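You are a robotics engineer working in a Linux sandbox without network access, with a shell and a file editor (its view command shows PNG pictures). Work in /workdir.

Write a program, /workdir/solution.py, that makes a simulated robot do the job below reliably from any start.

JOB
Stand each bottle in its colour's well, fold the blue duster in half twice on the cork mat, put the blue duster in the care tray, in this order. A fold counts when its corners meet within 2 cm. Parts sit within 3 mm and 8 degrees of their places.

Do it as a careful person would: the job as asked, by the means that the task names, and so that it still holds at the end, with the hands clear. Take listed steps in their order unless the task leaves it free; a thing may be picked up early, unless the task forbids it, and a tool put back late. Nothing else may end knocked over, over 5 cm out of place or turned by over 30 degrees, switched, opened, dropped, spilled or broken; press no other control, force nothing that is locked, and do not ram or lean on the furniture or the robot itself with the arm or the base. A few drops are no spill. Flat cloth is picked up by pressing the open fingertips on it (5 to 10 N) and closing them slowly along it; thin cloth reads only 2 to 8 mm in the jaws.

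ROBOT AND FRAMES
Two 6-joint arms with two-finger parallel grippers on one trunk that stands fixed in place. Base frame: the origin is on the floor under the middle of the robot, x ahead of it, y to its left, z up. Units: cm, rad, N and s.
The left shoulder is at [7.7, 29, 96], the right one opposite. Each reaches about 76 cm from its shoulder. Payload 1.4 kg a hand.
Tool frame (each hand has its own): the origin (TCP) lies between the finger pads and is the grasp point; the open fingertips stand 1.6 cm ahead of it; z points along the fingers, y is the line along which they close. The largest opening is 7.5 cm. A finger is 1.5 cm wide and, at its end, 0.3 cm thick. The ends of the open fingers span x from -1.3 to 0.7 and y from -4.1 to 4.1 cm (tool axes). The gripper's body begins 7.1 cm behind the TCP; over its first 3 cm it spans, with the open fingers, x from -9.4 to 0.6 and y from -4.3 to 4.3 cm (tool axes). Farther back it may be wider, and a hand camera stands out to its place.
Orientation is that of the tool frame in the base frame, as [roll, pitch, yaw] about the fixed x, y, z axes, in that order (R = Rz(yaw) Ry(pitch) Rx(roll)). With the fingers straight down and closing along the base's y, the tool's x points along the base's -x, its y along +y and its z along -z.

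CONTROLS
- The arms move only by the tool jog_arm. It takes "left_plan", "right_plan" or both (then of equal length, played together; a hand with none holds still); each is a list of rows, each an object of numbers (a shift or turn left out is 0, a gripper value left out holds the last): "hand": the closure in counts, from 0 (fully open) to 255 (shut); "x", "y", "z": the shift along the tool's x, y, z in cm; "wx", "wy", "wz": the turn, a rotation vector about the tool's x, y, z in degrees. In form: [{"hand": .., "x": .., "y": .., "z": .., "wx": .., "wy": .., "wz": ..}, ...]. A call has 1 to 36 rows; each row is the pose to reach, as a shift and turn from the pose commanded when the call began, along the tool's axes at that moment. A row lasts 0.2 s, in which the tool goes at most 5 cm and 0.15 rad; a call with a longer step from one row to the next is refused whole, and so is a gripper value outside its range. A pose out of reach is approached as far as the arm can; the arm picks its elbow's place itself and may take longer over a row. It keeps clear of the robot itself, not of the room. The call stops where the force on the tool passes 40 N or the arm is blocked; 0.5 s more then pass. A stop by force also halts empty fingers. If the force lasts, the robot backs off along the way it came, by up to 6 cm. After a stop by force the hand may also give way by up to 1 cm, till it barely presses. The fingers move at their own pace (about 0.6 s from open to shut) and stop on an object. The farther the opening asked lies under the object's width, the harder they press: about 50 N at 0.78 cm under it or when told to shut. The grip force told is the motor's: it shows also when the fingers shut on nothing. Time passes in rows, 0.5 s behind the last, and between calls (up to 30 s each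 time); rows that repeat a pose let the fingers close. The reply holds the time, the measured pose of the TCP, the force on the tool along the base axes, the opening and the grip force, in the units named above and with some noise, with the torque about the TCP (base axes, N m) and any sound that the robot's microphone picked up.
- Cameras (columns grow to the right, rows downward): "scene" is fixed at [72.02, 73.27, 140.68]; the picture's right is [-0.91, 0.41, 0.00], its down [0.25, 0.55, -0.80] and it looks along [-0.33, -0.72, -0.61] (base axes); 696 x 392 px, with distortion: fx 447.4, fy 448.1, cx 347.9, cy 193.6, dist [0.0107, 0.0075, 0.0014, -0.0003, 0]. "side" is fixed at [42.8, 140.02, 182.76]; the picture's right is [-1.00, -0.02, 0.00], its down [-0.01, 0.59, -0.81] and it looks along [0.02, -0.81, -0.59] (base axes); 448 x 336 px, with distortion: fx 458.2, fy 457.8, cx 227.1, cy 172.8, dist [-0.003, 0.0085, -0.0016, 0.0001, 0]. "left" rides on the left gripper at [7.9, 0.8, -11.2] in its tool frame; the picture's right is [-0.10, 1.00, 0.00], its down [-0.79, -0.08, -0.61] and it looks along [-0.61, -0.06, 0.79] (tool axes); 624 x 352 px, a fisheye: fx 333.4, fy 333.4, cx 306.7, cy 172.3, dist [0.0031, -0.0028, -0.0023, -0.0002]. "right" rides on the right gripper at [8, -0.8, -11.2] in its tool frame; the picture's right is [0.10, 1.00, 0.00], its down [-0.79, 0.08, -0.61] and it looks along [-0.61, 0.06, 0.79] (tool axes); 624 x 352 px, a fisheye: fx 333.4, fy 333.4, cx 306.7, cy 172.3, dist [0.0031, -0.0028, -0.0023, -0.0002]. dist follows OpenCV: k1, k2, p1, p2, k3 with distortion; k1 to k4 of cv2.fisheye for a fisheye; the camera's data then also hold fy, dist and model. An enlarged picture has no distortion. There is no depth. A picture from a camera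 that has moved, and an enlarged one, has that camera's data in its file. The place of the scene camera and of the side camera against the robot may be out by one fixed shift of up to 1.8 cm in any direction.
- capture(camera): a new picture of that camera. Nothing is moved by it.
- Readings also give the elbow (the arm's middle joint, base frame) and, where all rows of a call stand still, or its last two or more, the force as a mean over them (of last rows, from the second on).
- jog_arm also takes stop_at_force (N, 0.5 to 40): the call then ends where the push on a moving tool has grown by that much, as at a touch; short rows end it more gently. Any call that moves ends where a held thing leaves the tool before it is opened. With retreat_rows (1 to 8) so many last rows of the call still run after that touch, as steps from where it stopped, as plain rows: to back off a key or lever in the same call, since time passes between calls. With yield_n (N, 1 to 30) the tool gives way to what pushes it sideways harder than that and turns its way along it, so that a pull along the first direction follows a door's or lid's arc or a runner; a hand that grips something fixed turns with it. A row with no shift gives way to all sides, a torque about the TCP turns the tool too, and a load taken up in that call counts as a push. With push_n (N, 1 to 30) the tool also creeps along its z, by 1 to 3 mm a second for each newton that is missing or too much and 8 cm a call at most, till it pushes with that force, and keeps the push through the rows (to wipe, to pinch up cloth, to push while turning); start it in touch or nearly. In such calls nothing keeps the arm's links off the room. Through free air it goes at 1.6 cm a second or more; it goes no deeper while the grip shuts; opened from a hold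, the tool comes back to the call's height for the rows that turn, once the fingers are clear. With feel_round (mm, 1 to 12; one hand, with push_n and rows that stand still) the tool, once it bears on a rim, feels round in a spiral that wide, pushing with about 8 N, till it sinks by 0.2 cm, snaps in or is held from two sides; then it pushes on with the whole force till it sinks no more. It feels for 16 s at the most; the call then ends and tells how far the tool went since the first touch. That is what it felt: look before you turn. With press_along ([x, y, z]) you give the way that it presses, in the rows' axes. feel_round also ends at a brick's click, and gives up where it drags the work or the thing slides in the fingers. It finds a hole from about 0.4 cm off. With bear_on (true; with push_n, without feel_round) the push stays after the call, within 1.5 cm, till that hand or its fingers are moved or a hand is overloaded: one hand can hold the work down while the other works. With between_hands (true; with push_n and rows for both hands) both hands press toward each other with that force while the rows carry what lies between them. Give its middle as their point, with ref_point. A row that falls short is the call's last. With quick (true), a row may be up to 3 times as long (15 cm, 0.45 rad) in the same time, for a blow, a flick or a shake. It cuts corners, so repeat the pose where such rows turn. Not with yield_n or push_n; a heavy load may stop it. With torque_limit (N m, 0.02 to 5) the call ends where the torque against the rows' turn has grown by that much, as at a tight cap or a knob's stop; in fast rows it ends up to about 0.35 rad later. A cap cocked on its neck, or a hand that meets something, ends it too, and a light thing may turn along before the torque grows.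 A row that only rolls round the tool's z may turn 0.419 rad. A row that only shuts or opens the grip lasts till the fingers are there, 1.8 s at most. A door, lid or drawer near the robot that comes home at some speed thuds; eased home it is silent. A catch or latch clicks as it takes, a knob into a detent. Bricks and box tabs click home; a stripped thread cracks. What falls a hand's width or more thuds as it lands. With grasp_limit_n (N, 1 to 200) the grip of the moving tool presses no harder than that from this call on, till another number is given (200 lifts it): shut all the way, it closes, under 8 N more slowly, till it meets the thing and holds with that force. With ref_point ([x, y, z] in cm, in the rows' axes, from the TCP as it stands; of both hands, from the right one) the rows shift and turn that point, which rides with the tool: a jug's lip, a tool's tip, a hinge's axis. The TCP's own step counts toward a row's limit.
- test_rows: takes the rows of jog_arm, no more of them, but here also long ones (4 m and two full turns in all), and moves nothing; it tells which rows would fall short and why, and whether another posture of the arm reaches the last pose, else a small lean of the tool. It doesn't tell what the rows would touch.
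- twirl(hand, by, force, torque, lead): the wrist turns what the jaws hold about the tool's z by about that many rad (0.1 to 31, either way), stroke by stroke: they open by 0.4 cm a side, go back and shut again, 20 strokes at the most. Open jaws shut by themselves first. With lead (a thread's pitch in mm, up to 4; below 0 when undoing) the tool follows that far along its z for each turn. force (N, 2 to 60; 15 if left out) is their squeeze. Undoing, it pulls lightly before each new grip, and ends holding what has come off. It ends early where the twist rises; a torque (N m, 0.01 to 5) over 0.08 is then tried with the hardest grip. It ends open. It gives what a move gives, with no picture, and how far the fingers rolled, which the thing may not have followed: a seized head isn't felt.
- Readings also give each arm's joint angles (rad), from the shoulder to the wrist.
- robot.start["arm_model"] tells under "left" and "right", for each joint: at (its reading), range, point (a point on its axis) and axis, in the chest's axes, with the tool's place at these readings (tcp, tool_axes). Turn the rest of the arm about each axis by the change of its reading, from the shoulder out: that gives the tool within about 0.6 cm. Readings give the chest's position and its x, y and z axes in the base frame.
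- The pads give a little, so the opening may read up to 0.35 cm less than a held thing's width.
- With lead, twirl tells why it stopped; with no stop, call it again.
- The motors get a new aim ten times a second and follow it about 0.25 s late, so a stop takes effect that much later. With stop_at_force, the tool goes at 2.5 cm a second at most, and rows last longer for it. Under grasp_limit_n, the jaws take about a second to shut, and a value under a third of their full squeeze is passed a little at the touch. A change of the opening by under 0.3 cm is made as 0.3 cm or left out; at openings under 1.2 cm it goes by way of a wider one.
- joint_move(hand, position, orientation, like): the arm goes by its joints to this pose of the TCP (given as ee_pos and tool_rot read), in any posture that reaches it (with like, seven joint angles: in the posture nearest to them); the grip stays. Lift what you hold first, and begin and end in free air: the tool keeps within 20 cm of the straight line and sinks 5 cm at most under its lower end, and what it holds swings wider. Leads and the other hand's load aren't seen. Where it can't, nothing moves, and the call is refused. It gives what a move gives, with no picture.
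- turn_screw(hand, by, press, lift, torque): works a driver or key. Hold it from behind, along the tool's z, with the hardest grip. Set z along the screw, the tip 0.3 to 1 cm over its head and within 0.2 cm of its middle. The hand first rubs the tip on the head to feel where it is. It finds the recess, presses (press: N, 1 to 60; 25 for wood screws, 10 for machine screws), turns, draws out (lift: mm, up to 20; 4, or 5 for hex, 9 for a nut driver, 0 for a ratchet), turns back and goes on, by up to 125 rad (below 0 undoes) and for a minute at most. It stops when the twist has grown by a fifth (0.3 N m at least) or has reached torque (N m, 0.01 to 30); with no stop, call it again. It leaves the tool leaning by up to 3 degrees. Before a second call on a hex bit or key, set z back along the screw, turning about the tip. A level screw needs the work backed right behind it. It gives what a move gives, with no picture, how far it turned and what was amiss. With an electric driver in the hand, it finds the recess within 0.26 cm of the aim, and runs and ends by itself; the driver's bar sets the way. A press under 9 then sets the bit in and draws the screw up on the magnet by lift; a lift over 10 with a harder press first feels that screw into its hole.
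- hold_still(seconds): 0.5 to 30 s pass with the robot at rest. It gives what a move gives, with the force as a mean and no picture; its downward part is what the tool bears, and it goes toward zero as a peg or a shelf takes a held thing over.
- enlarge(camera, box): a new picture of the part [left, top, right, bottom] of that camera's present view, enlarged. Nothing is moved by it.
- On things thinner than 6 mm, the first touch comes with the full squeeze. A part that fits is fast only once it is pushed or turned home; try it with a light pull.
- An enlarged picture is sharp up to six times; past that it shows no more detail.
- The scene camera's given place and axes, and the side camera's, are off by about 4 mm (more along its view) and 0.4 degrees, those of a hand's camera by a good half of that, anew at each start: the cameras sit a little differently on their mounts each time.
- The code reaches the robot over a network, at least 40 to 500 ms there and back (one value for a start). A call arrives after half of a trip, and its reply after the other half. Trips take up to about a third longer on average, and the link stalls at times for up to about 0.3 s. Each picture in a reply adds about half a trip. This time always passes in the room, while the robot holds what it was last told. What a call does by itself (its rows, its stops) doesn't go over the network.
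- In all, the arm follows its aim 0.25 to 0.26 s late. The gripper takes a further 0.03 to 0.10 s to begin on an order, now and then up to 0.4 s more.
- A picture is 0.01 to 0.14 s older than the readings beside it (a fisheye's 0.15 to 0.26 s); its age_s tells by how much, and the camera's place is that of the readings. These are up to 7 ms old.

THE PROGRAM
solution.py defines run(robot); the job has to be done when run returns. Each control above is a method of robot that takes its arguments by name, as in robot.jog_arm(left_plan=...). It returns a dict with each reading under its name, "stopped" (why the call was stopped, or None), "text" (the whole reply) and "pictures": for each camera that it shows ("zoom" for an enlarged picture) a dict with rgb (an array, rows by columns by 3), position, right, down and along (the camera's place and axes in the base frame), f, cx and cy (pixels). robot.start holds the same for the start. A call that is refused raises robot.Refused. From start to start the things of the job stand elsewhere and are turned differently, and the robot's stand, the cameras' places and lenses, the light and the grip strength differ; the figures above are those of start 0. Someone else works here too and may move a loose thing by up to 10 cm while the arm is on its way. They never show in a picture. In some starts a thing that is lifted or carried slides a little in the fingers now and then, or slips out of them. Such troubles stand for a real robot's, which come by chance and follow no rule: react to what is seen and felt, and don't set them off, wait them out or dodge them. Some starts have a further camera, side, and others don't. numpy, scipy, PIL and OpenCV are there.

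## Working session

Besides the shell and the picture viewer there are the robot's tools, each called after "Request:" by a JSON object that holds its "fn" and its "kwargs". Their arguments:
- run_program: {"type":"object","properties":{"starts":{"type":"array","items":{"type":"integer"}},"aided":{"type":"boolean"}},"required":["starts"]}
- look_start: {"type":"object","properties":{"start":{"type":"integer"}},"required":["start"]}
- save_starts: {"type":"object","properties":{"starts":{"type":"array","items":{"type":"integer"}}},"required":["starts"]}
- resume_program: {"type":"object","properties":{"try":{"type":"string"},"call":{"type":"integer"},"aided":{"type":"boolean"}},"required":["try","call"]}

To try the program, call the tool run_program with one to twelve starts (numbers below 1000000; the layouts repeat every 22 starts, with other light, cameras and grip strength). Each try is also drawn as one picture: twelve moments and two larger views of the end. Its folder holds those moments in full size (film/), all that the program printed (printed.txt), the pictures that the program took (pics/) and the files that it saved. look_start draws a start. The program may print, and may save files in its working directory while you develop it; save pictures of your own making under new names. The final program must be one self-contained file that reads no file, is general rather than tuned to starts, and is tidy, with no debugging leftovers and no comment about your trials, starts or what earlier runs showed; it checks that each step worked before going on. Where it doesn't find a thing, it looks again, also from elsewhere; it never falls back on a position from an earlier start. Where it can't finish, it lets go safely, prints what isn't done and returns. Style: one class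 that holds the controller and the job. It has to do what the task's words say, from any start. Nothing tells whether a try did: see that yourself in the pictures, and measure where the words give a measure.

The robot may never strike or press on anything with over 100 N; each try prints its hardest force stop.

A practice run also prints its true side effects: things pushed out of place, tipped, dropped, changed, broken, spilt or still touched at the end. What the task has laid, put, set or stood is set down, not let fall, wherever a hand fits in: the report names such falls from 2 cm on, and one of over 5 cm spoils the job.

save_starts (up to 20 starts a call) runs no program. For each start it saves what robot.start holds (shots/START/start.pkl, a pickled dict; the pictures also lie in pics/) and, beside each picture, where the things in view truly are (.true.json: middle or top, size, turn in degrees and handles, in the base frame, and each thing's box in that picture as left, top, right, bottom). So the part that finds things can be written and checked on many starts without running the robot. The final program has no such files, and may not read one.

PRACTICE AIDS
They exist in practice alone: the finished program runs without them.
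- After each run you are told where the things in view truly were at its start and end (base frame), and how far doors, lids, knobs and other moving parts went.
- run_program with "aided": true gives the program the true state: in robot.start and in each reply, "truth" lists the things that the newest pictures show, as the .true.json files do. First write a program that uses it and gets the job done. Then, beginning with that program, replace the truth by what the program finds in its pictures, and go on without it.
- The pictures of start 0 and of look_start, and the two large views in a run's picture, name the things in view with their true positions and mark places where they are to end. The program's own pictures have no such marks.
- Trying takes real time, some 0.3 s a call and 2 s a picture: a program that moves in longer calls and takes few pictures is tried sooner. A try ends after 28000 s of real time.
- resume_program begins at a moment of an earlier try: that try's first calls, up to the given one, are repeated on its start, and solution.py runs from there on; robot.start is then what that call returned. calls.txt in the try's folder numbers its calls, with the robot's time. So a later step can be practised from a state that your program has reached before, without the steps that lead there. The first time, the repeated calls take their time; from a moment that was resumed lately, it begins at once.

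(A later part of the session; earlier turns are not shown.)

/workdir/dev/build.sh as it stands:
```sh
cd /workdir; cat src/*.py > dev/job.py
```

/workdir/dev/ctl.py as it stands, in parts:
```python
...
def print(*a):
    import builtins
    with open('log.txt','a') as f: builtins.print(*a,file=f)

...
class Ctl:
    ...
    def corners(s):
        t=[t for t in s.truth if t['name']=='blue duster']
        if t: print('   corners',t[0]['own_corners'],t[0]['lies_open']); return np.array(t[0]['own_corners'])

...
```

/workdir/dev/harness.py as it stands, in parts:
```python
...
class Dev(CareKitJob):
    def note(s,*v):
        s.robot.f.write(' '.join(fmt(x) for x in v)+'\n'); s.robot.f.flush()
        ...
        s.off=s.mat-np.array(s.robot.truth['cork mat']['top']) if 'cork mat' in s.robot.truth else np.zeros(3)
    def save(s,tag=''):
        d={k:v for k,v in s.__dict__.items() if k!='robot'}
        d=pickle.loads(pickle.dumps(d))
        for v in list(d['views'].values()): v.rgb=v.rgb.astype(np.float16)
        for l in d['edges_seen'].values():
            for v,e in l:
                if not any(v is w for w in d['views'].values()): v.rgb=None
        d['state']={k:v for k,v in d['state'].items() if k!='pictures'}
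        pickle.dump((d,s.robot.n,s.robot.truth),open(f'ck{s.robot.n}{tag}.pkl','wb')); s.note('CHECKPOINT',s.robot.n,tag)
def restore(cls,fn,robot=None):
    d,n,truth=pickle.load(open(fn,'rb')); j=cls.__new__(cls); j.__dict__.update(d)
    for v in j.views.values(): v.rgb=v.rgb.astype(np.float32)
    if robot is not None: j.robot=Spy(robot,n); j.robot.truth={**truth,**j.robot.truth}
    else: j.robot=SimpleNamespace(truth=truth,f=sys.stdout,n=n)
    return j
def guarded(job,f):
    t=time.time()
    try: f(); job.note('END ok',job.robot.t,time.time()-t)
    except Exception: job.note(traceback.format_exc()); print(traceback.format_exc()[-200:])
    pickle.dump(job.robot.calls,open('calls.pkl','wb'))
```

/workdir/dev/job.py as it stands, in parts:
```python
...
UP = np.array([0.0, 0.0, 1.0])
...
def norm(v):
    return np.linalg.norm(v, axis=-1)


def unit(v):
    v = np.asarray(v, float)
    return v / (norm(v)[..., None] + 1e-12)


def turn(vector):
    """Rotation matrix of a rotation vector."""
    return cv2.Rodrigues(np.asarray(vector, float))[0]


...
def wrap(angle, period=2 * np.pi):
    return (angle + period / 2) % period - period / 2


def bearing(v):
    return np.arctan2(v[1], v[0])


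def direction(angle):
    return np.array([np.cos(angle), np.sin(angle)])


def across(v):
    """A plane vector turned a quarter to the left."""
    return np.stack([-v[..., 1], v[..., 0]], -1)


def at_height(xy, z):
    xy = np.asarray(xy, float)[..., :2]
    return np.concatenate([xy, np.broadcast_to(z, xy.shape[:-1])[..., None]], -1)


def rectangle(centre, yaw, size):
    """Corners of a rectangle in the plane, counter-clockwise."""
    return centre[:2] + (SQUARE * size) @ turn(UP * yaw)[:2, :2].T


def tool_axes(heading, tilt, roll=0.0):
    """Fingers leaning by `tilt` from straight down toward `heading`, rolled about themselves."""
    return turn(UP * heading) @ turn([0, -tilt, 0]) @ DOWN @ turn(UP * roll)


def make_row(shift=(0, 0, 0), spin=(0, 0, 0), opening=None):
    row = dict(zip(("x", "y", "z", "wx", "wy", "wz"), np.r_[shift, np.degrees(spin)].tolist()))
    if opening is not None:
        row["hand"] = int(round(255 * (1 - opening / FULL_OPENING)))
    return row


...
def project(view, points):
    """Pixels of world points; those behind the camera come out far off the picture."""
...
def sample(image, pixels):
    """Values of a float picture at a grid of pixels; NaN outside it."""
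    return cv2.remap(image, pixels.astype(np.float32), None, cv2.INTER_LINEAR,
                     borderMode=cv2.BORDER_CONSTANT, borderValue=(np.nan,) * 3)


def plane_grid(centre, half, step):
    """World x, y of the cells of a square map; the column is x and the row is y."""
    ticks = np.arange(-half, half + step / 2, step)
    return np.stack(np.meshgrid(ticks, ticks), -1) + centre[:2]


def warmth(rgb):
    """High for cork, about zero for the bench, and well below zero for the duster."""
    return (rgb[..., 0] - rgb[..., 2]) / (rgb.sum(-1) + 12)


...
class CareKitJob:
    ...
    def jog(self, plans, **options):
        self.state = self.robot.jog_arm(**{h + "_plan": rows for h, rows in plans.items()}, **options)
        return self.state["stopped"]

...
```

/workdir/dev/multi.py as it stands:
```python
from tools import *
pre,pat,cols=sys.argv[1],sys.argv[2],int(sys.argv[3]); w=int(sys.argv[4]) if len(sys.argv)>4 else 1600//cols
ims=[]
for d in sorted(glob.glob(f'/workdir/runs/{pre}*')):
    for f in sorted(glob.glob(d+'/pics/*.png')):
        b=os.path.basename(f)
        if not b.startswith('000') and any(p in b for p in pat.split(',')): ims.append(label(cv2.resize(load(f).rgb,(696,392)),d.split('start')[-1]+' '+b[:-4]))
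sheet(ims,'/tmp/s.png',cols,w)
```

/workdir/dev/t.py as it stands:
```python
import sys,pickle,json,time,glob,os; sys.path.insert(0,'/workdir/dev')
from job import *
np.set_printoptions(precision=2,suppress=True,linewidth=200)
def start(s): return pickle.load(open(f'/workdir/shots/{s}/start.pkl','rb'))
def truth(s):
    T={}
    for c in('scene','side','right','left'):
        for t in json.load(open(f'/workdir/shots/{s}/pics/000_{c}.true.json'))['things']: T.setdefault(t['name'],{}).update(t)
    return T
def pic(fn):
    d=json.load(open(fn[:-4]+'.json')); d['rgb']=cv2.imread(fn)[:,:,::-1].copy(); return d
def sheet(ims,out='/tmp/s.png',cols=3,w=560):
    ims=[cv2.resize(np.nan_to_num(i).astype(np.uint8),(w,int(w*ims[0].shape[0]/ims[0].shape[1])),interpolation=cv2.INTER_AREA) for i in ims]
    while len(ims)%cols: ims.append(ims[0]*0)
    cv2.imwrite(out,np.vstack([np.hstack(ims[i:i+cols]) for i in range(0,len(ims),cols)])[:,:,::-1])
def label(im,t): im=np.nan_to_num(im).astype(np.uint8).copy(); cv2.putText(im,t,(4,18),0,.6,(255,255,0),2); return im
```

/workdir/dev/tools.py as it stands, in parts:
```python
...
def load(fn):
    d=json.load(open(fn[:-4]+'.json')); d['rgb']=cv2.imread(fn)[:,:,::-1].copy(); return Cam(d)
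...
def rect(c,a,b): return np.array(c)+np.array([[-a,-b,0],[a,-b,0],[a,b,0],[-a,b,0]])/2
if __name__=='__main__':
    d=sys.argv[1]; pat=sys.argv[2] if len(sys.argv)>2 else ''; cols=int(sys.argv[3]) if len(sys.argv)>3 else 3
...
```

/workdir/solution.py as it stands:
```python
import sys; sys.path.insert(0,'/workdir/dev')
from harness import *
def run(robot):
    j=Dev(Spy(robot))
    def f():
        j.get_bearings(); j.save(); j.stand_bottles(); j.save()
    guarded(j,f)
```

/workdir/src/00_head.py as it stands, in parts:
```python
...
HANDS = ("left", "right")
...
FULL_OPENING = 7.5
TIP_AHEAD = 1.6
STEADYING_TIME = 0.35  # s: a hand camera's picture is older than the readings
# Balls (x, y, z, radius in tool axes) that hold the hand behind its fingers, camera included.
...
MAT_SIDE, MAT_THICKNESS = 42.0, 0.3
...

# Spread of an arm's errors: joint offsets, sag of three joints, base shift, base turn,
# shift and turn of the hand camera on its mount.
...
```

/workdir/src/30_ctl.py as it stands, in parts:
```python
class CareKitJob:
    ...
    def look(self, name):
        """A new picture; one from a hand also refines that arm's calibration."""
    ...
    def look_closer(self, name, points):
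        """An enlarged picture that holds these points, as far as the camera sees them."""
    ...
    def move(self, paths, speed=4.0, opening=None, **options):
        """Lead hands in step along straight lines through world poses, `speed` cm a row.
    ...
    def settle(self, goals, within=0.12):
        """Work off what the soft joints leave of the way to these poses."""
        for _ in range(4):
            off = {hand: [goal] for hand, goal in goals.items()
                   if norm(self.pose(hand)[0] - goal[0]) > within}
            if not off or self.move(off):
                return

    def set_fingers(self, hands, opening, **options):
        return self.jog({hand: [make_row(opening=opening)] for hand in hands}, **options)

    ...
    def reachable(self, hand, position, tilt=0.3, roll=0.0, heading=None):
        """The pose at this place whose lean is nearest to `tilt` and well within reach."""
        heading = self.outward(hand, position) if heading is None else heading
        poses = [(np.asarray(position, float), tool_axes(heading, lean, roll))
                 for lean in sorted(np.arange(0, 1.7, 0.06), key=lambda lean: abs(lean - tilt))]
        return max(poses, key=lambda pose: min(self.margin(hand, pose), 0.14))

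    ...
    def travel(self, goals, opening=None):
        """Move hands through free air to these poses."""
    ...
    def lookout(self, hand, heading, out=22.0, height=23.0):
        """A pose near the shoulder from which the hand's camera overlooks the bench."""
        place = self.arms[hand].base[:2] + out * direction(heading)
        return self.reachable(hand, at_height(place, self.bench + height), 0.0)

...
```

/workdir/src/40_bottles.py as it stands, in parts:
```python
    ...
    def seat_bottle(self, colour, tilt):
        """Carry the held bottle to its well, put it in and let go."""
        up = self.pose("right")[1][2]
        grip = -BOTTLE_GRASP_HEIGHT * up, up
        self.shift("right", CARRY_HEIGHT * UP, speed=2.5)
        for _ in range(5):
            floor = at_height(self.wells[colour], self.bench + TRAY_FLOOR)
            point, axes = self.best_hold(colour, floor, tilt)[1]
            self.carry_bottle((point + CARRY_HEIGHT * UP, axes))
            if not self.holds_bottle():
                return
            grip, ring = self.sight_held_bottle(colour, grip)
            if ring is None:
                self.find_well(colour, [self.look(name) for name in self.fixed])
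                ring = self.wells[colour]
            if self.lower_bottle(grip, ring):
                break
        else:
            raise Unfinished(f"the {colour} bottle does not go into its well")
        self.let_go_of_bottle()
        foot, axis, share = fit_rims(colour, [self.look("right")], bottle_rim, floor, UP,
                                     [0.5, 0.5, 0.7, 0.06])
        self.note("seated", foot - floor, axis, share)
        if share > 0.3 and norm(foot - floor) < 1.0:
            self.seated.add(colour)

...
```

Request:
{"fn": "run_program", "kwargs": {"starts": [0,2,5,11], "aided": true}}

```text
start 0: the program ran to its end; ended at 97 s after 64 calls; force stops 0; side effects: none; picture: runs/011_start0/film.png
truly, at the start (base frame, cm): polish bottle middle [60.3, -3.1, 79.4], turned 21.0 degrees; fret oil bottle middle [45.8, -1.0, 79.4], turned -101.0 degrees; cleaner bottle middle [34.6, -4.4, 79.4], turned -170.0 degrees; blue duster middle [57.3, 24.2, 76.6], its own corners [[60.4, 27.3, 74.4], [51.8, 30.9, 74.4], [59.2, 29.1, 75.8], [55.2, 12.4, 74.4]], 18% lying open; cork mat top [53.0, 22.5, 74.3], turned -90.0 degrees; care tray top [44.0, -20.0, 74.6], turned -90.0 degrees; care tray middle [47.0, -20.0, 75.5], turned -90.0 degrees
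truly, at the end (base frame, cm): polish bottle middle [58.7, -12.6, 80.0], turned -23.0 degrees; fret oil bottle middle [58.6, -20.1, 80.0], turned -103.0 degrees; cleaner bottle middle [58.6, -27.4, 80.0], turned 153.0 degrees; blue duster middle [57.3, 24.2, 76.6], its own corners [[60.4, 27.3, 74.4], [51.8, 30.9, 74.4], [59.2, 29.1, 75.8], [55.2, 12.4, 74.4]], 18% lying open; cork mat top [53.0, 22.5, 74.3], turned -90.0 degrees; care tray top [44.0, -20.0, 74.6], turned -90.0 degrees; care tray middle [47.0, -20.0, 75.5], turned -90.0 degrees; yellow plug middle [37.2, 55.2, 74.6], turned 90.0 degrees; red plug middle [42.0, 54.2, 74.6], turned 90.0 degrees; green plug middle [46.8, 57.6, 74.6], turned 90.0 degrees; white plug middle [51.6, 55.0, 74.6], turned 90.0 degrees

start 2: the program ran to its end; ended at 71 s after 63 calls; force stops 0; side effects: none; picture: runs/011_start2/film.png
truly, at the start (base frame, cm): polish bottle middle [38.9, -4.5, 79.4], turned -165.0 degrees; fret oil bottle middle [68.2, -3.2, 79.4], turned 66.0 degrees; cleaner bottle middle [50.7, -3.7, 79.4], turned -107.0 degrees; blue duster middle [51.1, 23.3, 76.3], its own corners [[55.8, 24.5, 74.4], [50.4, 32.4, 74.4], [57.0, 26.4, 76.4], [45.1, 11.9, 74.4]], 22% lying open; cork mat top [53.0, 22.5, 74.3], turned -90.0 degrees; care tray top [44.0, -20.0, 74.6], turned -90.0 degrees; care tray middle [47.0, -20.0, 75.5], turned -90.0 degrees; red plug middle [42.0, 54.2, 74.6], turned 90.0 degrees; yellow plug middle [37.2, 55.2, 74.6], turned 90.0 degrees
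truly, at the end (base frame, cm): polish bottle middle [58.6, -12.6, 80.0], turned 176.0 degrees; fret oil bottle middle [58.4, -20.1, 80.0], turned 53.0 degrees; cleaner bottle middle [58.6, -27.5, 80.0], turned -134.0 degrees; blue duster middle [51.1, 23.3, 76.3], its own corners [[55.8, 24.5, 74.4], [50.4, 32.4, 74.4], [57.0, 26.4, 76.4], [45.1, 11.9, 74.4]], 22% lying open; cork mat top [53.0, 22.5, 74.3], turned -90.0 degrees; care tray top [44.0, -20.0, 74.6], turned -90.0 degrees; care tray middle [47.0, -20.0, 75.5], turned -90.0 degrees; yellow plug middle [37.2, 55.2, 74.6], turned 90.0 degrees; red plug middle [42.0, 54.2, 74.6], turned 90.0 degrees; green plug middle [46.8, 57.6, 74.6], turned 90.0 degrees; white plug middle [51.6, 55.0, 74.6], turned 90.0 degrees

start 5: the program ran to its end; ended at 81 s after 76 calls; force stops 0; side effects: none; picture: runs/011_start5/film.png
truly, at the start (base frame, cm): polish bottle middle [43.8, -18.8, 79.4], turned 171.0 degrees; fret oil bottle middle [65.6, -21.1, 79.4], turned -22.0 degrees; cleaner bottle middle [34.6, -19.6, 79.4], turned -89.0 degrees; blue duster middle [57.9, 6.8, 76.3], its own corners [[62.2, 9.3, 74.4], [54.8, 17.7, 75.1], [61.8, 12.3, 78.0], [55.3, -4.3, 74.6]], 20% lying open; cork mat top [53.0, 7.5, 74.3], turned -90.0 degrees; care tray top [44.0, -35.0, 74.6], turned -90.0 degrees; care tray middle [47.0, -35.0, 75.5], turned -90.0 degrees; red plug middle [42.0, 39.2, 74.6], turned 90.0 degrees; yellow plug middle [37.2, 40.2, 74.6], turned 90.0 degrees
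truly, at the end (base frame, cm): polish bottle middle [58.6, -27.5, 80.0], turned 157.0 degrees; fret oil bottle middle [58.6, -35.0, 80.0], turned -72.0 degrees; cleaner bottle middle [58.5, -42.5, 80.0], turned -124.0 degrees; blue duster middle [57.9, 6.8, 76.3], its own corners [[62.2, 9.3, 74.4], [54.8, 17.7, 75.1], [61.8, 12.3, 78.0], [55.3, -4.3, 74.6]], 20% lying open; cork mat top [53.0, 7.5, 74.3], turned -90.0 degrees; care tray top [44.0, -35.0, 74.6], turned -90.0 degrees; care tray middle [47.0, -35.0, 75.5], turned -90.0 degrees; yellow plug middle [37.2, 40.2, 74.6], turned 90.0 degrees; red plug middle [42.0, 39.2, 74.6], turned 90.0 degrees; green plug middle [46.8, 42.6, 74.6], turned 90.0 degrees; white plug middle [51.6, 40.0, 74.6], turned 90.0 degrees

start 11: the program ran to its end; ended at 87 s after 70 calls; force stops 0; side effects: none; picture: runs/011_start11/film.png
truly, at the start (base frame, cm): polish bottle middle [67.3, -16.8, 79.4], turned 1.0 degrees; fret oil bottle middle [33.9, -12.4, 79.4], turned -151.0 degrees; cleaner bottle middle [40.3, -12.6, 79.4], turned -101.0 degrees; blue duster middle [54.0, 10.0, 76.6], its own corners [[58.5, 11.9, 74.4], [50.7, 18.8, 74.4], [58.8, 12.7, 80.2], [51.2, -2.8, 74.5]], 22% lying open; cork mat top [53.0, 12.5, 74.3], turned -90.0 degrees; care tray top [44.0, -30.0, 74.6], turned -90.0 degrees; care tray middle [47.0, -30.0, 75.5], turned -90.0 degrees
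truly, at the end (base frame, cm): polish bottle middle [58.6, -22.6, 80.0], turned -40.0 degrees; fret oil bottle middle [58.6, -29.9, 80.0], turned 179.0 degrees; cleaner bottle middle [58.6, -37.4, 80.0], turned -159.0 degrees; blue duster middle [54.0, 10.0, 76.6], its own corners [[58.5, 11.9, 74.4], [50.7, 18.8, 74.4], [58.8, 12.7, 80.2], [51.2, -2.8, 74.5]], 22% lying open; care tray top [44.0, -30.0, 74.6], turned -90.0 degrees; care tray middle [47.0, -30.0, 75.5], turned -90.0 degrees; yellow plug middle [37.2, 45.2, 74.6], turned 90.0 degrees; red plug middle [42.0, 44.2, 74.6], turned 90.0 degrees; green plug middle [46.8, 47.6, 74.6], turned 90.0 degrees; white plug middle [51.6, 45.0, 74.6], turned 90.0 degrees
```

```bash
cd /workdir && for s in 0 2 5 11; do echo == $s; grep -E "held|seated|END|STOP|step" runs/011_start$s/log.txt | cut -c1-130 | tr '\n' ' ' | sed -e 's/held/\nheld/g' -e 's/step//g' -e 's/  */ /g'; echo; done
```

```text
== 0

held [2.53 0.07 4.95] [-0.03 -0.01 1. ] 0.84 ring [ 59.37 -28.29 77. ] [0.19 0.2 0.11] 0.49 1.40 [-0.02 0.15 1.21] 0.70 [0.11 0.02 0.99] 0.59 [-0.15 -0.02 0.27] 0.27 [0.01 0.06 0.25] -1.00 [ 0.03 -0.04 -0.73] -2.50 [ 0.06 0.07 -2.19] seated [0.32 0.22 0.11] [-0.02 -0. 1. ] 0.86 
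held [2.62 0.12 4.81] [-0.01 -0.01 1. ] 0.90 ring [ 59.29 -20.9 76.98] [-0.04 -0.16 0.09] 0.47 1.40 [0.15 0.36 1.48] 0.70 [ 0.02 -0.08 0.56] -1.00 [ 0.02 0.07 -0.93] -2.50 [ 0.07 -0.07 -2.32] seated [ 0.03 -0.3 0.31] [-0.02 -0.02 1. ] 0.87 
held [ 3.75 -0.07 3.6 ] [-0.01 -0. 1. ] 0.92 ring [ 59.24 -13.46 76.93] [-0.14 0.03 0.05] 0.33 1.40 [-0.02 -0.04 1.6 ] 0.70 [0.14 0.05 1.21] 0.70 [-0.14 -0.11 0.56] 0.30 [ 0.06 -0.09 0.25] -1.00 [-0.11 0.1 -0.61] -2.50 [ 0.04 -0.03 -2.32] seated [-0.07 0.14 0.16] [-0.01 0. 1. ] 0.84 END ok 94.20 183.99 
== 2

held [ 2.82 -0.13 4.76] [-0.01 -0.02 1. ] 0.86 ring [ 57.78 -12.64 76.7 ] [0.15 0.13 0.02] 0.51 1.40 [ 0. -0.03 1.56] 0.70 [-0.05 0.01 0.49] -1.00 [-0.05 0.07 -0.7 ] -2.50 [-0.03 -0.07 -2.18] seated [-0.69 -0.3 0.21] [0.08 0.04 1. ] 0.76 
held [ 2.48 -0.06 5.02] [-0.02 -0.01 1. ] 0.85 ring [ 57.69 -27.25 76.62] [ 0. 0.27 -0.07] 0.55 1.40 [0.14 0.02 1.57] 0.70 [-0.12 -0.12 0.54] 0.30 [-0.15 0.05 0.27] 0.27 [ 0.2 -0.04 0.14] 0.14 [-0.11 0.04 0.04] -1.00 [ 0.16 0.12 -0.06] -1.00 [-0.05 -0.02 -1.56] -2.50 [-0. -0.02 -2.27] seated [0.15 0.16 0.09] [-0.02 -0. 1. ] 0.87 
held [ 4.84 -0.18 3. ] [ 0.02 -0.01 1. ] 0.81 ring [ 57.07 -20.17 77. ] [-0.61 -0.1 0.31] 0.29 1.40 [0.17 0.01 1.89] 0.70 [ 0.03 -0.03 0.78] -1.00 [ 0.06 0. -0.92] -2.50 [ 0.09 0.04 -2.45] seated [-0.97 0.09 -0.07] [0.08 0. 1. ] 0.78 END ok 70.10 154.15 
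== 5

held [2.72 0.16 4.86] [-0.01 -0. 1. ] 0.81 ring [ 58.24 -42.29 76.72] [-0.3 -0.18 -0.26] 0.42 1.40 [ 0.05 -0.1 1.67] 0.70 [0. 0.11 0.68] -1.00 [-0.09 0.08 -1.08] -2.50 [-0.09 0.07 -2.2 ] seated [-0.33 -0.21 -0.15] [-0.01 0.01 1. ] 0.84 
held [2.56 0.15 4.97] [ 0.01 -0.01 1. ] 0.84 ring [ 58.64 -26.94 77.02] [0.3 0.32 0.05] 0.55 1.40 [-0.01 -0.04 1.39] 0.70 [0.27 0. 1. ] 0.60 [0.01 0.04 0.49] -1.00 [ 0.03 -0.06 -1. ] -2.50 [ 0.04 -0.04 -2.27] seated [0.32 0.28 0.18] [-0.01 -0. 1. ] 0.85 
held [3.88 0. 4.69] [ 0.01 -0.01 1. ] 0.87 ring [ 58.57 -34.51 77.04] [-0.12 -0.15 0.06] 0.30 1.40 [-0.21 -0.04 1.34] 0.70 [ 0.17 -0.05 1.36] 0.70 [-0.05 0.06 0.59] -1.00 [ 0.04 -0.04 -0.34] -1.00 [-0.18 0.02 -1.74] -2.50 [-0. 0.02 -2.32] seated [-0.89 0.58 0.34] [ 0.07 -0.04 1. ] 0.81 
held [2.79 0. 4.16] [0.01 0.01 1. ] 0.81 ring [ 58.61 -34.5 77.13] [-0.08 0.07 0.15] 0.51 1.40 [0.25 0.02 2.28] 0.70 [-0.09 -0.08 0.37] -1.00 [-0.03 0.05 -0.74] -2.50 [-0.02 -0.02 -2.38] seated [-0.09 0.1 0.25] [-0.01 0.02 1. ] 0.80 END ok 80.20 178.06 
== 11

held [3. 0.16 4.6 ] [-0.02 -0.02 1. ] 0.76 ring [ 58.72 -29.02 76.81] [ 0.03 -0.28 0.11] 0.43 1.40 [0.21 0.03 1.53] 0.70 [-0.07 -0.17 0.6 ] 0.30 [ 0.07 -0.03 0.32] -1.00 [ 0.08 -0.03 -0.82] -2.50 [ 0.12 0.01 -2.14] seated [ 0.17 -0.14 0.17] [-0.02 -0.01 1. ] 0.81 
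held [ 2.2 -0.01 5. ] [-0.02 0. 1. ] 0.80 ring [ 58.72 -36.38 76.9 ] [-0.02 0.16 0.2 ] 0.56 1.40 [-0. 0.13 1.53] 0.70 [ 0.13 -0.17 0.86] 0.46 [-0.07 -0.05 0.42] -1.00 [ 0.05 -0.09 -1.04] -2.50 [ 0.12 0.01 -2.28] seated [0.12 0.18 0.22] [-0.01 0.02 1. ] 0.78 
held [ 4.09 -0.04 3.78] [ 0.01 -0.01 1. ] 0.85 ring [ 58.79 -21.62 76.58] [ 0.14 0.01 -0.12] 0.26 1.40 [0.22 0.24 2.1 ] 0.70 [-0.08 0.06 0.7 ] -1.00 [0.01 0.03 0.12] -1.00 [-0.13 -0.08 -0.05] 
held [ 4.13 -0.02 3.88] [ 0.02 -0.01 1. ] 0.86 ring [ 58.73 -21.57 76.7 ] [0.08 0.07 0. ] 0.23 1.40 [-0.15 0. 1.77] 0.70 [0.17 0.08 0.78] 0.38 [0.22 0.17 0.65] 0.30 [-0.09 -0.18 0.15] 0.15 [-0.09 0.02 0.07] -1.00 [-0.09 0.01 -0.83] -2.50 [-0.08 -0.01 -2.26] seated [0.25 0.02 0.11] [-0.01 0.01 1. ] 0.80 END ok 85.50 182.01 
```

```bash
cd /workdir && sed -i 's/\[0.5, 0.5, 0.7, 0.06\])\n        self.note("seated"/X/' src/40_bottles.py && python3 - <<'E'
s=open('/workdir/src/40_bottles.py').read()
s=s.replace('''floor, UP,
                                     [0.5, 0.5, 0.7, 0.06])''','''floor, UP,
                                     [0.5, 0.5, 0.7, 0.01])''').replace("norm(foot - floor) < 1.0","norm(foot - floor) < 1.2")
open('/workdir/src/40_bottles.py','w').write(s)
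E
sh dev/build.sh; cat runs/006_start2/solution.py; cat runs/006_start2/log.txt | cut -c1-200 | tail -30; cd dev; python3 multi.py 006 zoom,scene 5
```

```text
import sys; sys.path.insert(0,'/workdir/dev')
from ctl import *
def run(robot):
    c=Ctl(robot)
    m=c.T('cork mat','top'); d=c.T('blue duster'); k=c.corners()
    c.go(right=c.best('right',(25,-25,100),20))
    u=unit((d-k[3])*[1,1,0]); g=k[3]+u*2; g[2]=74.3
    c.pinch('left',g,15,roll=40)
    c.by('left',(0,0,8)); c.cap('left')
    P=np.array([m[0]-10,m[1]-5,124])
    c.go(left=c.best('left',P,60))
    c.corners()
    c.go(right=c.aim('right',(25,-25,105),95,0,head=60)); c.cap('right');c.zoom('scene',P-[0,0,20],40); c.corners()
    c.go(left=[c.best('left',(m[0]-8,m[1]-20,116),45),c.best('left',(m[0]-8,m[1]-5,96),25),c.best('left',(m[0]-8,m[1]+20,79),15)])
    c.zoom('scene',m,32); c.corners()
    c.grip('left',0); c.by('left',(-10,5,15)); c.zoom('scene',m,32); c.corners()
   corners [[55.8, 24.5, 74.4], [50.4, 32.4, 74.4], [57.0, 26.4, 76.4], [45.1, 11.9, 74.4]] 0.22
1 go right [ 25. -25. 100.] err [ 0.09 -0.02  0.06] [ 0.39 -0.03  0.04] F [0.0, 0.5, 0.5] w 7.5 None []
2 go left [45.65 13.83 82.85] err [0.05 0.04 0.11] [-0.01 -0.07 -0.07] F [-0.6, 0.8, 0.6] w 4.01 None []
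3 go left [45.65 13.83 76.85] err [ 0.03 -0.12  0.09] [-0.   -0.14 -0.02] F [0.0, -0.3, 0.2] w 4.01 None []
4 cap left
5 grip left [45.83, 13.6, 75.74] w 0.17 60.0 F [-2.2, -0.1, 5.9] None
6 cap left
7 go left [45.83 13.6  83.74] err [-0.25  0.27 -1.42] [ 0.49  0.58 -0.01] F [-0.1, -0.2, -0.4] w 0.15 None []
8 cap left
9 go left [ 43.   17.5 124. ] err [-0.22 -0.25  0.03] [ 0.62 -0.22  0.71] F [0.0, -0.6, -0.9] w 0.15 None []
   corners [[50.2, 21.7, 96.3], [45.3, 20.8, 92.8], [43.5, 10.8, 112.0], [40.5, 17.2, 117.1]] 0.1
10 go right [ 25. -25. 105.] err [-0.34  0.47 -0.58] [ 7.47 17.03  3.4 ] F [-0.7, 0.9, 0.0] w 7.5 stopped in row 11 (right hand): the arm was blocked (forearm on something outside); the commanded pose
11 cap right
12 zoom scene
   corners [[50.0, 19.8, 96.0], [44.9, 19.3, 92.6], [43.0, 11.1, 112.0], [40.5, 17.0, 117.0]] 0.09
13 go left [45.  42.5 79. ] err [-0.2  -0.23  0.  ] [0.27 0.28 0.25] F [-1.5, -1.8, -1.1] w 0.15 None []
14 zoom scene
   corners [[48.5, 14.0, 74.5], [45.1, 13.5, 74.8], [60.4, 35.7, 74.4], [48.3, 34.6, 74.7]] 0.49
15 grip left [44.95, 42.44, 79.09] w 7.5 0.2 F [-0.4, -0.1, -0.3] None
16 go left [34.95 47.44 94.09] err [-0.07 -0.04 -0.33] [-0.27  0.29 -0.17] F [0.1, -0.5, 0.2] w 7.5 None []
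17 zoom scene
   corners [[48.4, 14.0, 74.5], [45.1, 13.4, 74.8], [60.4, 35.7, 74.4], [47.7, 35.2, 74.6]] 0.51
```

View /tmp/s.png

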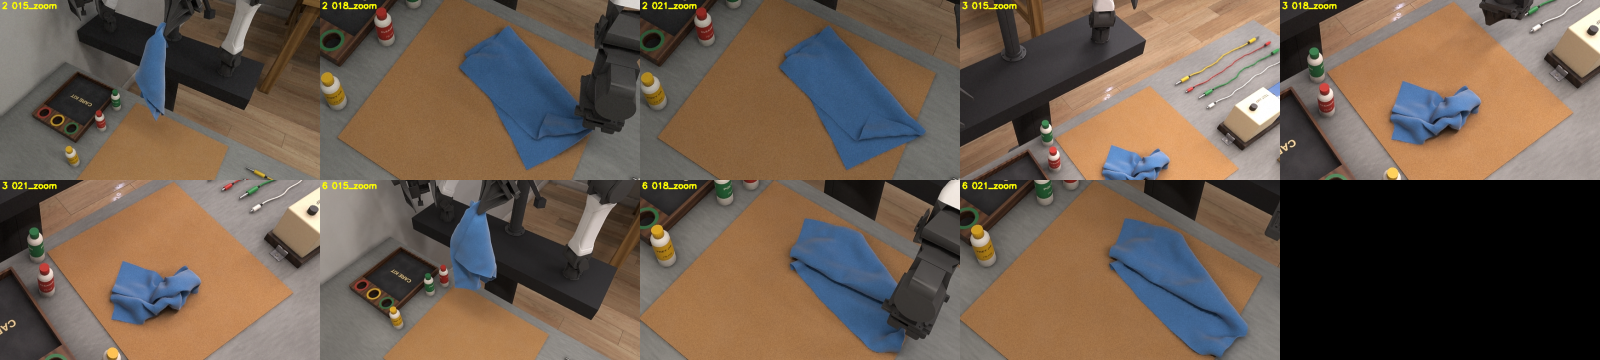

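```bash
cd /workdir/dev && python3 - <<'E'
from t import *
for s in range(22):
    T=truth(s); print(s,T['cork mat']['top'][:2],start(s)['pictures']['scene']['position'],'side' in start(s)['pictures'],end=' | ')
print()
E
grep CHECK ../runs/011_*/log.txt; sed -n 1,400p ctl.py | grep -n "def pinch" -A22
```

```text
0 [53.0, 22.5] [ 72.02  73.27 140.68] True | 1 [53.0, 17.5] [ 44.29  96.9  166.06] True | 2 [53.0, 22.5] [ 88.89  37.03 158.47] True | 3 [48.0, 17.5] [ 78.64 -29.22 160.89] True | 4 [58.0, 22.5] [ 86.46  58.67 147.62] True | 5 [53.0, 7.5] [ 51.28  47.33 158.22] True | 6 [48.0, 12.5] [ 83.3   34.04 157.7 ] True | 7 [48.0, 17.5] [ 65.64  73.06 134.15] True | 8 [53.0, 12.5] [ 60.26  61.55 145.27] True | 9 [53.0, 17.5] [ 87.79  59.49 141.18] True | 10 [43.0, 17.5] [ 74.7   42.47 157.51] True | 11 [53.0, 12.5] [ 57.83  60.38 147.48] True | 12 [48.0, 22.5] [ 87.22  65.03 136.3 ] True | 13 [53.0, 12.5] [ 84.25  40.22 153.36] True | 14 [53.0, 17.5] [ 97.05  67.64 176.92] True | 15 [48.0, 7.5] [ 75.74  31.73 161.2 ] True | 16 [58.0, 22.5] [ 85.77  69.31 135.71] True | 17 [48.0, 12.5] [ 76.29  92.16 154.78] True | 18 [48.0, 7.5] [ 74.46  60.31 185.83] True | 19 [43.0, 22.5] [ 78.16  62.42 142.92] True | 20 [43.0, 12.5] [ 46.27  65.11 143.99] True | 21 [58.0, 7.5] [ 93.6   23.03 156.86] True | 
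../runs/011_start0/log.txt:CHECKPOINT 6 
../runs/011_start0/log.txt:CHECKPOINT 64 
../runs/011_start11/log.txt:CHECKPOINT 6 
../runs/011_start11/log.txt:CHECKPOINT 70 
../runs/011_start2/log.txt:CHECKPOINT 6 
../runs/011_start2/log.txt:CHECKPOINT 63 
../runs/011_start5/log.txt:CHECKPOINT 6 
../runs/011_start5/log.txt:CHECKPOINT 76 
107:    def pinch(s,h,P,tilt=15,roll=0,head=None,width=4.,push=6,look=True):
108-        p,R=s.tip(h,P,tilt,roll,head); o=int(255*(1-width/7.5))
109-        s.go(**{h:(p+[0,0,7],R)},hand=o)
110-        s.go(**{h:(p+[0,0,1.0],R)},speed=2)
111-        if look: s.cap(h)
112-        d=(R.T@[0,0,-1]).tolist()
113-        s.grip(h,[o]*5+np.linspace(o,255,9).astype(int).tolist()+[255],push_n=push,press_along=d)
114-        if look: s.cap(h)
```

```bash
cd /workdir && cat > src/50_duster.py <<'E'
    # ------------------------------------------------------------ seeing the duster

    def duster_votes(self, view, grid):
        """For cells on the mat's plane: 1 where a view shows the duster, -1 where it shows none."""
        rgb = np.nan_to_num(sample(view.rgb, project(view, at_height(grid, self.mat[2] + 0.1))))
        warm, light = warmth(rgb), rgb.sum(-1)
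        on_mat = abs((grid - self.mat[:2]) @ turn(UP * self.mat_yaw)[:2, :2]).max(-1) < MAT_SIDE / 2 - 0.3
        bare = np.where(on_mat, warm > 0.06, (warm > -0.07) & (light > 220) & (light < 560))
        return (warm < -0.08).astype(np.float32) - bare

    def overlook(self, hand, point):
        """A pose from which a hand's camera sees the place past its own fingers."""
        place = point[:2] - 16 * direction(self.outward(hand, point))
        return self.reachable(hand, at_height(place, self.mat[2] + 29), 0.28)

    def look_at_duster(self, hands=("left",)):
        """Map the duster from the fixed cameras and these hands' cameras."""
        grid = plane_grid(self.mat, 34, MAP_STEP)
        around = at_height(rectangle(self.mat, self.mat_yaw, MAT_SIDE + 8), self.mat[2])
        views = [self.look_closer(name, around) for name in self.fixed]
        views += [self.look(hand) for hand in hands]
        votes = np.array([self.duster_votes(view, grid) for view in views])
        mask = ndimage.binary_opening((votes.max(0) > 0) & (votes.min(0) >= 0), iterations=2)
        parts, count = ndimage.label(mask)
        if count == 0:
            return None
        mask = ndimage.binary_fill_holes(parts == 1 + np.bincount(parts[mask])[1:].argmax())
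        return SimpleNamespace(grid=grid, mask=mask, unseen=~votes.any(0), views=views,
                               middle=grid[mask].mean(0), area=mask.sum() * MAP_STEP ** 2)

    # ------------------------------------------------------------ handling the duster

    def tip(self, hand):
        position, axes = self.pose(hand)
        return position + axes @ FINGERTIP

    def tip_pose(self, hand, point, heading, tilt=0.1):
        """The pose with the fingertips at a point that is nearest to this heading and lean."""
        outward = self.outward(hand, point)
        aside = wrap(heading - outward)
        options = sorted(itertools.product(np.linspace(0, 1, 7), np.arange(0.03, 1.6, 0.07)),
                         key=lambda option: 1.5 * option[0] * abs(aside) + abs(option[1] - tilt))
        best = -np.inf, None
        for part, lean in options:
            if lean > 0.9 + 0.08 * (point[2] - self.mat[2]):
                continue
            axes = tool_axes(outward + aside * (1 - part), lean)
            pose = point - axes @ FINGERTIP, axes
            margin = self.margin(hand, pose)
            if margin > 0.1:
                return pose
            best = max(best, (margin, pose), key=lambda option: option[0])
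        return best[1]

    def lead(self, ways, headings, speed=3.5, tilt=0.1, **options):
        """Lead fingertips in step along straight lines through points."""
        paths = {hand: [] for hand in ways}
        last = {hand: self.tip(hand) for hand in ways}
        for points in zip(*ways.values()):
            count = int(max(norm(p - last[h]) for h, p in zip(ways, points)) / (2 * speed)) + 1
            for hand, point in zip(ways, points):
                paths[hand] += [self.tip_pose(hand, p, headings[hand], tilt)
                                for p in np.linspace(last[hand], point, count + 1)[1:]]
                last[hand] = point
        return self.move(paths, speed=speed, **options)

    def press(self, hand, openings, force, slide=(0, 0, 0)):
        """Run the fingers through openings while they bear on the mat and slide along it."""
        axes = self.pose(hand)[1]
        parts = (openings - openings[0]) / (openings[-1] - openings[0] + 1e-9)
        self.jog({hand: [make_row(axes.T @ slide * part, opening=opening)
                         for opening, part in zip(openings, parts)]},
                 push_n=force, press_along=(axes.T @ -UP).tolist(), grasp_limit_n=200)

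    def pinch(self, spots, width, slides=None):
        """Pinch the duster at spots (a place and the line of closing). Tells whether all hold."""
        poses = {}
        for hand, (place, closing) in spots.items():
            outward = self.outward(hand, place)
            heading = outward + wrap(closing + np.pi / 2 - outward, np.pi)
            poses[hand] = self.tip_pose(hand, at_height(place, self.mat[2] + 0.9), heading)
        self.travel({hand: self.tip_pose(hand, pose[0] + pose[1] @ FINGERTIP + 6 * UP,
                                         bearing(-across(pose[1][:2, 1])))
                     for hand, pose in poses.items()}, width)
        for hand in spots:
            self.look(hand)
        self.move({hand: [pose] for hand, pose in poses.items()}, speed=2.5)
        self.settle(poses, 0.2)
        for hand in spots:
            self.press(hand, np.r_[[width] * 4, np.linspace(width, 0, 9), 0], PINCH_FORCE,
                       slides[hand] if slides else np.zeros(3))
        return all(self.holds_duster(hand) for hand in spots)

    def holds_duster(self, hand):
        return 0.06 < self.opening(hand) < 2.5

    def heading(self, hand):
        return bearing(-across(self.pose(hand)[1][:2, 1]))

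    def hang_and_lay(self, ends, way, length, headings):
        """Lift the held duster clear, then draw it over the mat along `way` to these ends."""
        way, run = at_height(way, 0), length + 3
        ends = {hand: at_height(end, self.mat[2]) for hand, end in ends.items()}
        self.lead({hand: [(self.tip(hand) + end - run * way) / 2 + (length - 6) * UP,
                          end - run * way + (length + 3) * UP] for hand, end in ends.items()}, headings)
        self.note("hung")
        self.state = self.robot.hold_still(seconds=1.0)
        self.lead({hand: [end - 0.75 * run * way + (length - 6) * UP, end - 4 * way + 3 * UP,
                          end + 1.0 * UP] for hand, end in ends.items()}, headings)

    def release(self, hands, opening=4.0):
        self.set_fingers(hands, opening)
        self.lead({hand: [self.tip(hand) + 6 * UP] for hand in hands},
                  {hand: self.heading(hand) for hand in hands})

    def stand_back(self, point):
        self.travel({"left": self.overlook("left", point), "right": self.lookout("right", 0.3)},
                    FULL_OPENING)

E
python3 - <<'E'
s=open('/workdir/src/00_head.py').read()
s=s.replace("TIP_AHEAD = 1.6\n","FINGERTIP = np.array([0.2, 0.0, 1.6])\n")
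s=s.replace("# Spread of an arm's","""# The duster's side, the cells of its map, and the push in N for a pinch.
DUSTER_SIDE, MAP_STEP, PINCH_FORCE = 26.0, 0.2, 6

# Spread of an arm's""")
open('/workdir/src/00_head.py','w').write(s)
s=open('/workdir/dev/harness.py').read()
s=s.replace("    def save(s,tag=''):","""    def corners(s,say=True):
        t=s.robot.truth['blue duster']; k=np.array(t['own_corners'])+s.off
        if say: s.note('TRUE corners',(k-s.mat).round(1).tolist(),'open',t.get('lies_open'),'top',t.get('top_z'),'sides',norm(k-np.roll(k,-1,0)).round(1),'n',t['n'])
        return k
    def look_at_duster(s,*a,**k):
        m=super().look_at_duster(*a,**k)
        if m is not None and 'blue duster' in s.robot.truth:
            s.note('MAP',s.robot.n,'area',m.area); s.dump_map(m,s.corners())
        elif m is not None: s.note('MAP',s.robot.n,'area',m.area); s.dump_map(m,None)
        return m
    def dump_map(s,m,k):
        tops=[np.nan_to_num(sample(v.rgb,project(v,at_height(plane_grid(s.mat,34,.1),s.mat[2]+.1)))).clip(0,255).astype(np.uint8) for v in m.views]
        pickle.dump(dict(mask=np.packbits(m.mask),unseen=np.packbits(m.unseen),shape=m.mask.shape,mat=s.mat,corners=k,cams=[(v.name,v.position) for v in m.views],tops=[cv2.imencode('.jpg',t,[1,95])[1] for t in tops],truth=s.robot.truth.get('blue duster')),open(f'map{s.robot.n:03d}.pkl','wb'))
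    def save(s,tag=''):""")
s+='''
def resume(cls,robot,table):
    st=int(os.getcwd().split('start')[-1].split('_')[0]); return restore(cls,'/workdir/runs/'+table[st],robot)
'''
open('/workdir/dev/harness.py','w').write(s)
E
cat > dev/maps.py <<'E'
from t import *
def load_map(f):
    d=pickle.load(open(f,'rb')); n=d['shape'][0]*d['shape'][1]
    for k in('mask','unseen'): d[k]=np.unpackbits(d[k])[:n].reshape(d['shape']).astype(bool)
    d['tops']=[cv2.imdecode(t,1) for t in d['tops']]; d['grid']=plane_grid(d['mat'],34,.2); d['file']=f; return d
def px(d,p): return tuple(int(round(a)) for a in (np.asarray(p)[:2]-d['mat'][:2]+34)*10)
def show(im,crop=90): return np.ascontiguousarray(im[crop:-crop,crop:-crop].transpose(1,0,2)[::-1,::-1])
def draw(d,k=0,outline=True,extra=None,crop=90):
    im=np.clip(d['tops'][k]*1.35,0,255).astype(np.uint8)
    if outline:
        for c in cv2.findContours(d['mask'].astype(np.uint8),cv2.RETR_EXTERNAL,cv2.CHAIN_APPROX_NONE)[0]: cv2.polylines(im,[c*2],True,(255,255,255),1)
    if d['corners'] is not None:
        for p,col in zip(d['corners'],((255,0,0),(0,255,0),(255,255,0),(255,0,255))): cv2.circle(im,px(d,p),4,col,-1)
    if extra: extra(d,im)
    return label(show(im,crop),d['file'].split('/')[-2].replace('start','s')+' '+d['file'][-7:-4])
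if __name__=='__main__':
    fs=sorted(sum([glob.glob(f'/workdir/runs/{p}*/map*.pkl') for p in sys.argv[1].split(',')],[])); cols=int(sys.argv[2]); ks=[int(k) for k in (sys.argv[3] if len(sys.argv)>3 else '0').split(',')]
    sheet([draw(d,k,outline=len(sys.argv)<5) for d in map(load_map,fs) for k in ks],cols=cols,w=min(500,1600//cols))
E
cat > solution.py <<'E'
import sys; sys.path.insert(0,'/workdir/dev')
from harness import *
CK={0:'011_start0/ck64.pkl',2:'011_start2/ck63.pkl',5:'011_start5/ck76.pkl',11:'011_start11/ck70.pkl'}
def run(robot):
    j=resume(Dev,robot,CK)
    def f():
        M=j.mat; L=26
        j.stand_back(M); m=j.look_at_duster(); k=j.corners(False)
        # 1: protruding corner
        c=k[np.argmax(norm(k[:,:2]-m.middle))]; u=unit(m.middle-c[:2])
        j.note('pinch',j.pinch({'left':(c[:2]+2*u,bearing(u)+np.pi/2)},3.5))
        j.corners()
        x=M[0]-8
        j.hang_and_lay({'left':np.array([x,M[1]+19])},np.array([0,1.]),35,{'left':j.heading('left')})
        j.look_at_duster(())
        j.travel({'right':j.overlook('right',np.array([x,M[1]-10]))},7.5)
        m=j.look_at_duster(('right',)); k=j.corners(False)
        t=j.tip('left'); c=k[np.argmax(norm(k-t))]; u=unit(t[:2]-c[:2])
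        j.note('pinch',j.pinch({'right':(c[:2]+2.2*u,bearing(u))},3.5)); j.corners()
        d=norm(j.tip('left')-j.tip('right'))
        j.hang_and_lay({'left':M[:2]+[0,d/2],'right':M[:2]+[0,-d/2]},np.array([1.,0]),20,{'left':0,'right':0})
        j.look_at_duster(())
        j.release(HANDS); j.stand_back(M); m=j.look_at_duster(); j.save()
    guarded(j,f)
E
sh dev/build.sh
```

```text
(no output)
```

Request:
{"fn": "resume_program", "kwargs": {"try": "011_start2", "call": 63, "aided": true}}

```text
start 2: the program ran to its end; ended at 125 s after 35 calls; force stops 0; side effects: none; picture: runs/012_start2/film.png
truly, at the start (base frame, cm): polish bottle middle [38.9, -4.5, 79.4], turned -165.0 degrees; fret oil bottle middle [68.2, -3.2, 79.4], turned 66.0 degrees; cleaner bottle middle [50.7, -3.7, 79.4], turned -107.0 degrees; blue duster middle [51.1, 23.3, 76.3], its own corners [[55.8, 24.5, 74.4], [50.4, 32.4, 74.4], [57.0, 26.4, 76.4], [45.1, 11.9, 74.4]], 22% lying open; cork mat top [53.0, 22.5, 74.3], turned -90.0 degrees; care tray top [44.0, -20.0, 74.6], turned -90.0 degrees; care tray middle [47.0, -20.0, 75.5], turned -90.0 degrees; red plug middle [42.0, 54.2, 74.6], turned 90.0 degrees; yellow plug middle [37.2, 55.2, 74.6], turned 90.0 degrees
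truly, at the end (base frame, cm): polish bottle middle [58.6, -12.6, 80.0], turned 176.0 degrees; fret oil bottle middle [58.4, -20.1, 80.0], turned 53.0 degrees; cleaner bottle middle [58.6, -27.5, 80.0], turned -134.0 degrees; blue duster middle [51.0, 23.2, 76.2], its own corners [[55.8, 24.5, 74.4], [50.4, 32.4, 74.4], [57.1, 25.7, 76.2], [44.8, 12.1, 74.4]], 23% lying open; cork mat top [53.0, 22.5, 74.3], turned -90.0 degrees; care tray top [44.0, -20.0, 74.6], turned -90.0 degrees; care tray middle [47.0, -20.0, 75.5], turned -90.0 degrees; red plug middle [42.0, 54.2, 74.6], turned 90.0 degrees; yellow plug middle [37.2, 55.2, 74.6], turned 90.0 degrees; white plug middle [51.6, 55.0, 74.6], turned 90.0 degrees; green plug middle [46.8, 57.6, 74.6], turned 90.0 degrees
```

Request:
{"fn": "resume_program", "kwargs": {"try": "011_start5", "call": 76, "aided": true}}

```text
start 5: the program ran to its end; ended at 135 s after 37 calls; force stops 0; side effects: none; picture: runs/013_start5/film.png
truly, at the start (base frame, cm): polish bottle middle [43.8, -18.8, 79.4], turned 171.0 degrees; fret oil bottle middle [65.6, -21.1, 79.4], turned -22.0 degrees; cleaner bottle middle [34.6, -19.6, 79.4], turned -89.0 degrees; blue duster middle [57.9, 6.8, 76.3], its own corners [[62.2, 9.3, 74.4], [54.8, 17.7, 75.1], [61.8, 12.3, 78.0], [55.3, -4.3, 74.6]], 20% lying open; cork mat top [53.0, 7.5, 74.3], turned -90.0 degrees; care tray top [44.0, -35.0, 74.6], turned -90.0 degrees; care tray middle [47.0, -35.0, 75.5], turned -90.0 degrees; red plug middle [42.0, 39.2, 74.6], turned 90.0 degrees; yellow plug middle [37.2, 40.2, 74.6], turned 90.0 degrees
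truly, at the end (base frame, cm): polish bottle middle [58.6, -27.5, 80.0], turned 157.0 degrees; fret oil bottle middle [58.6, -35.0, 80.0], turned -72.0 degrees; cleaner bottle middle [58.5, -42.5, 80.0], turned -124.0 degrees; blue duster middle [45.4, -6.6, 75.6], its own corners [[44.6, -9.9, 74.4], [42.5, 2.1, 74.4], [43.7, -11.9, 74.4], [52.2, -3.3, 77.6]], 25% lying open; cork mat top [53.0, 7.5, 74.3], turned -90.0 degrees; care tray top [44.0, -35.0, 74.6], turned -90.0 degrees; care tray middle [47.0, -35.0, 75.5], turned -90.0 degrees; red plug middle [42.0, 39.2, 74.6], turned 90.0 degrees; yellow plug middle [37.2, 40.2, 74.6], turned 90.0 degrees; white plug middle [51.6, 40.0, 74.6], turned 90.0 degrees; green plug middle [46.8, 42.6, 74.6], turned 90.0 degrees
```

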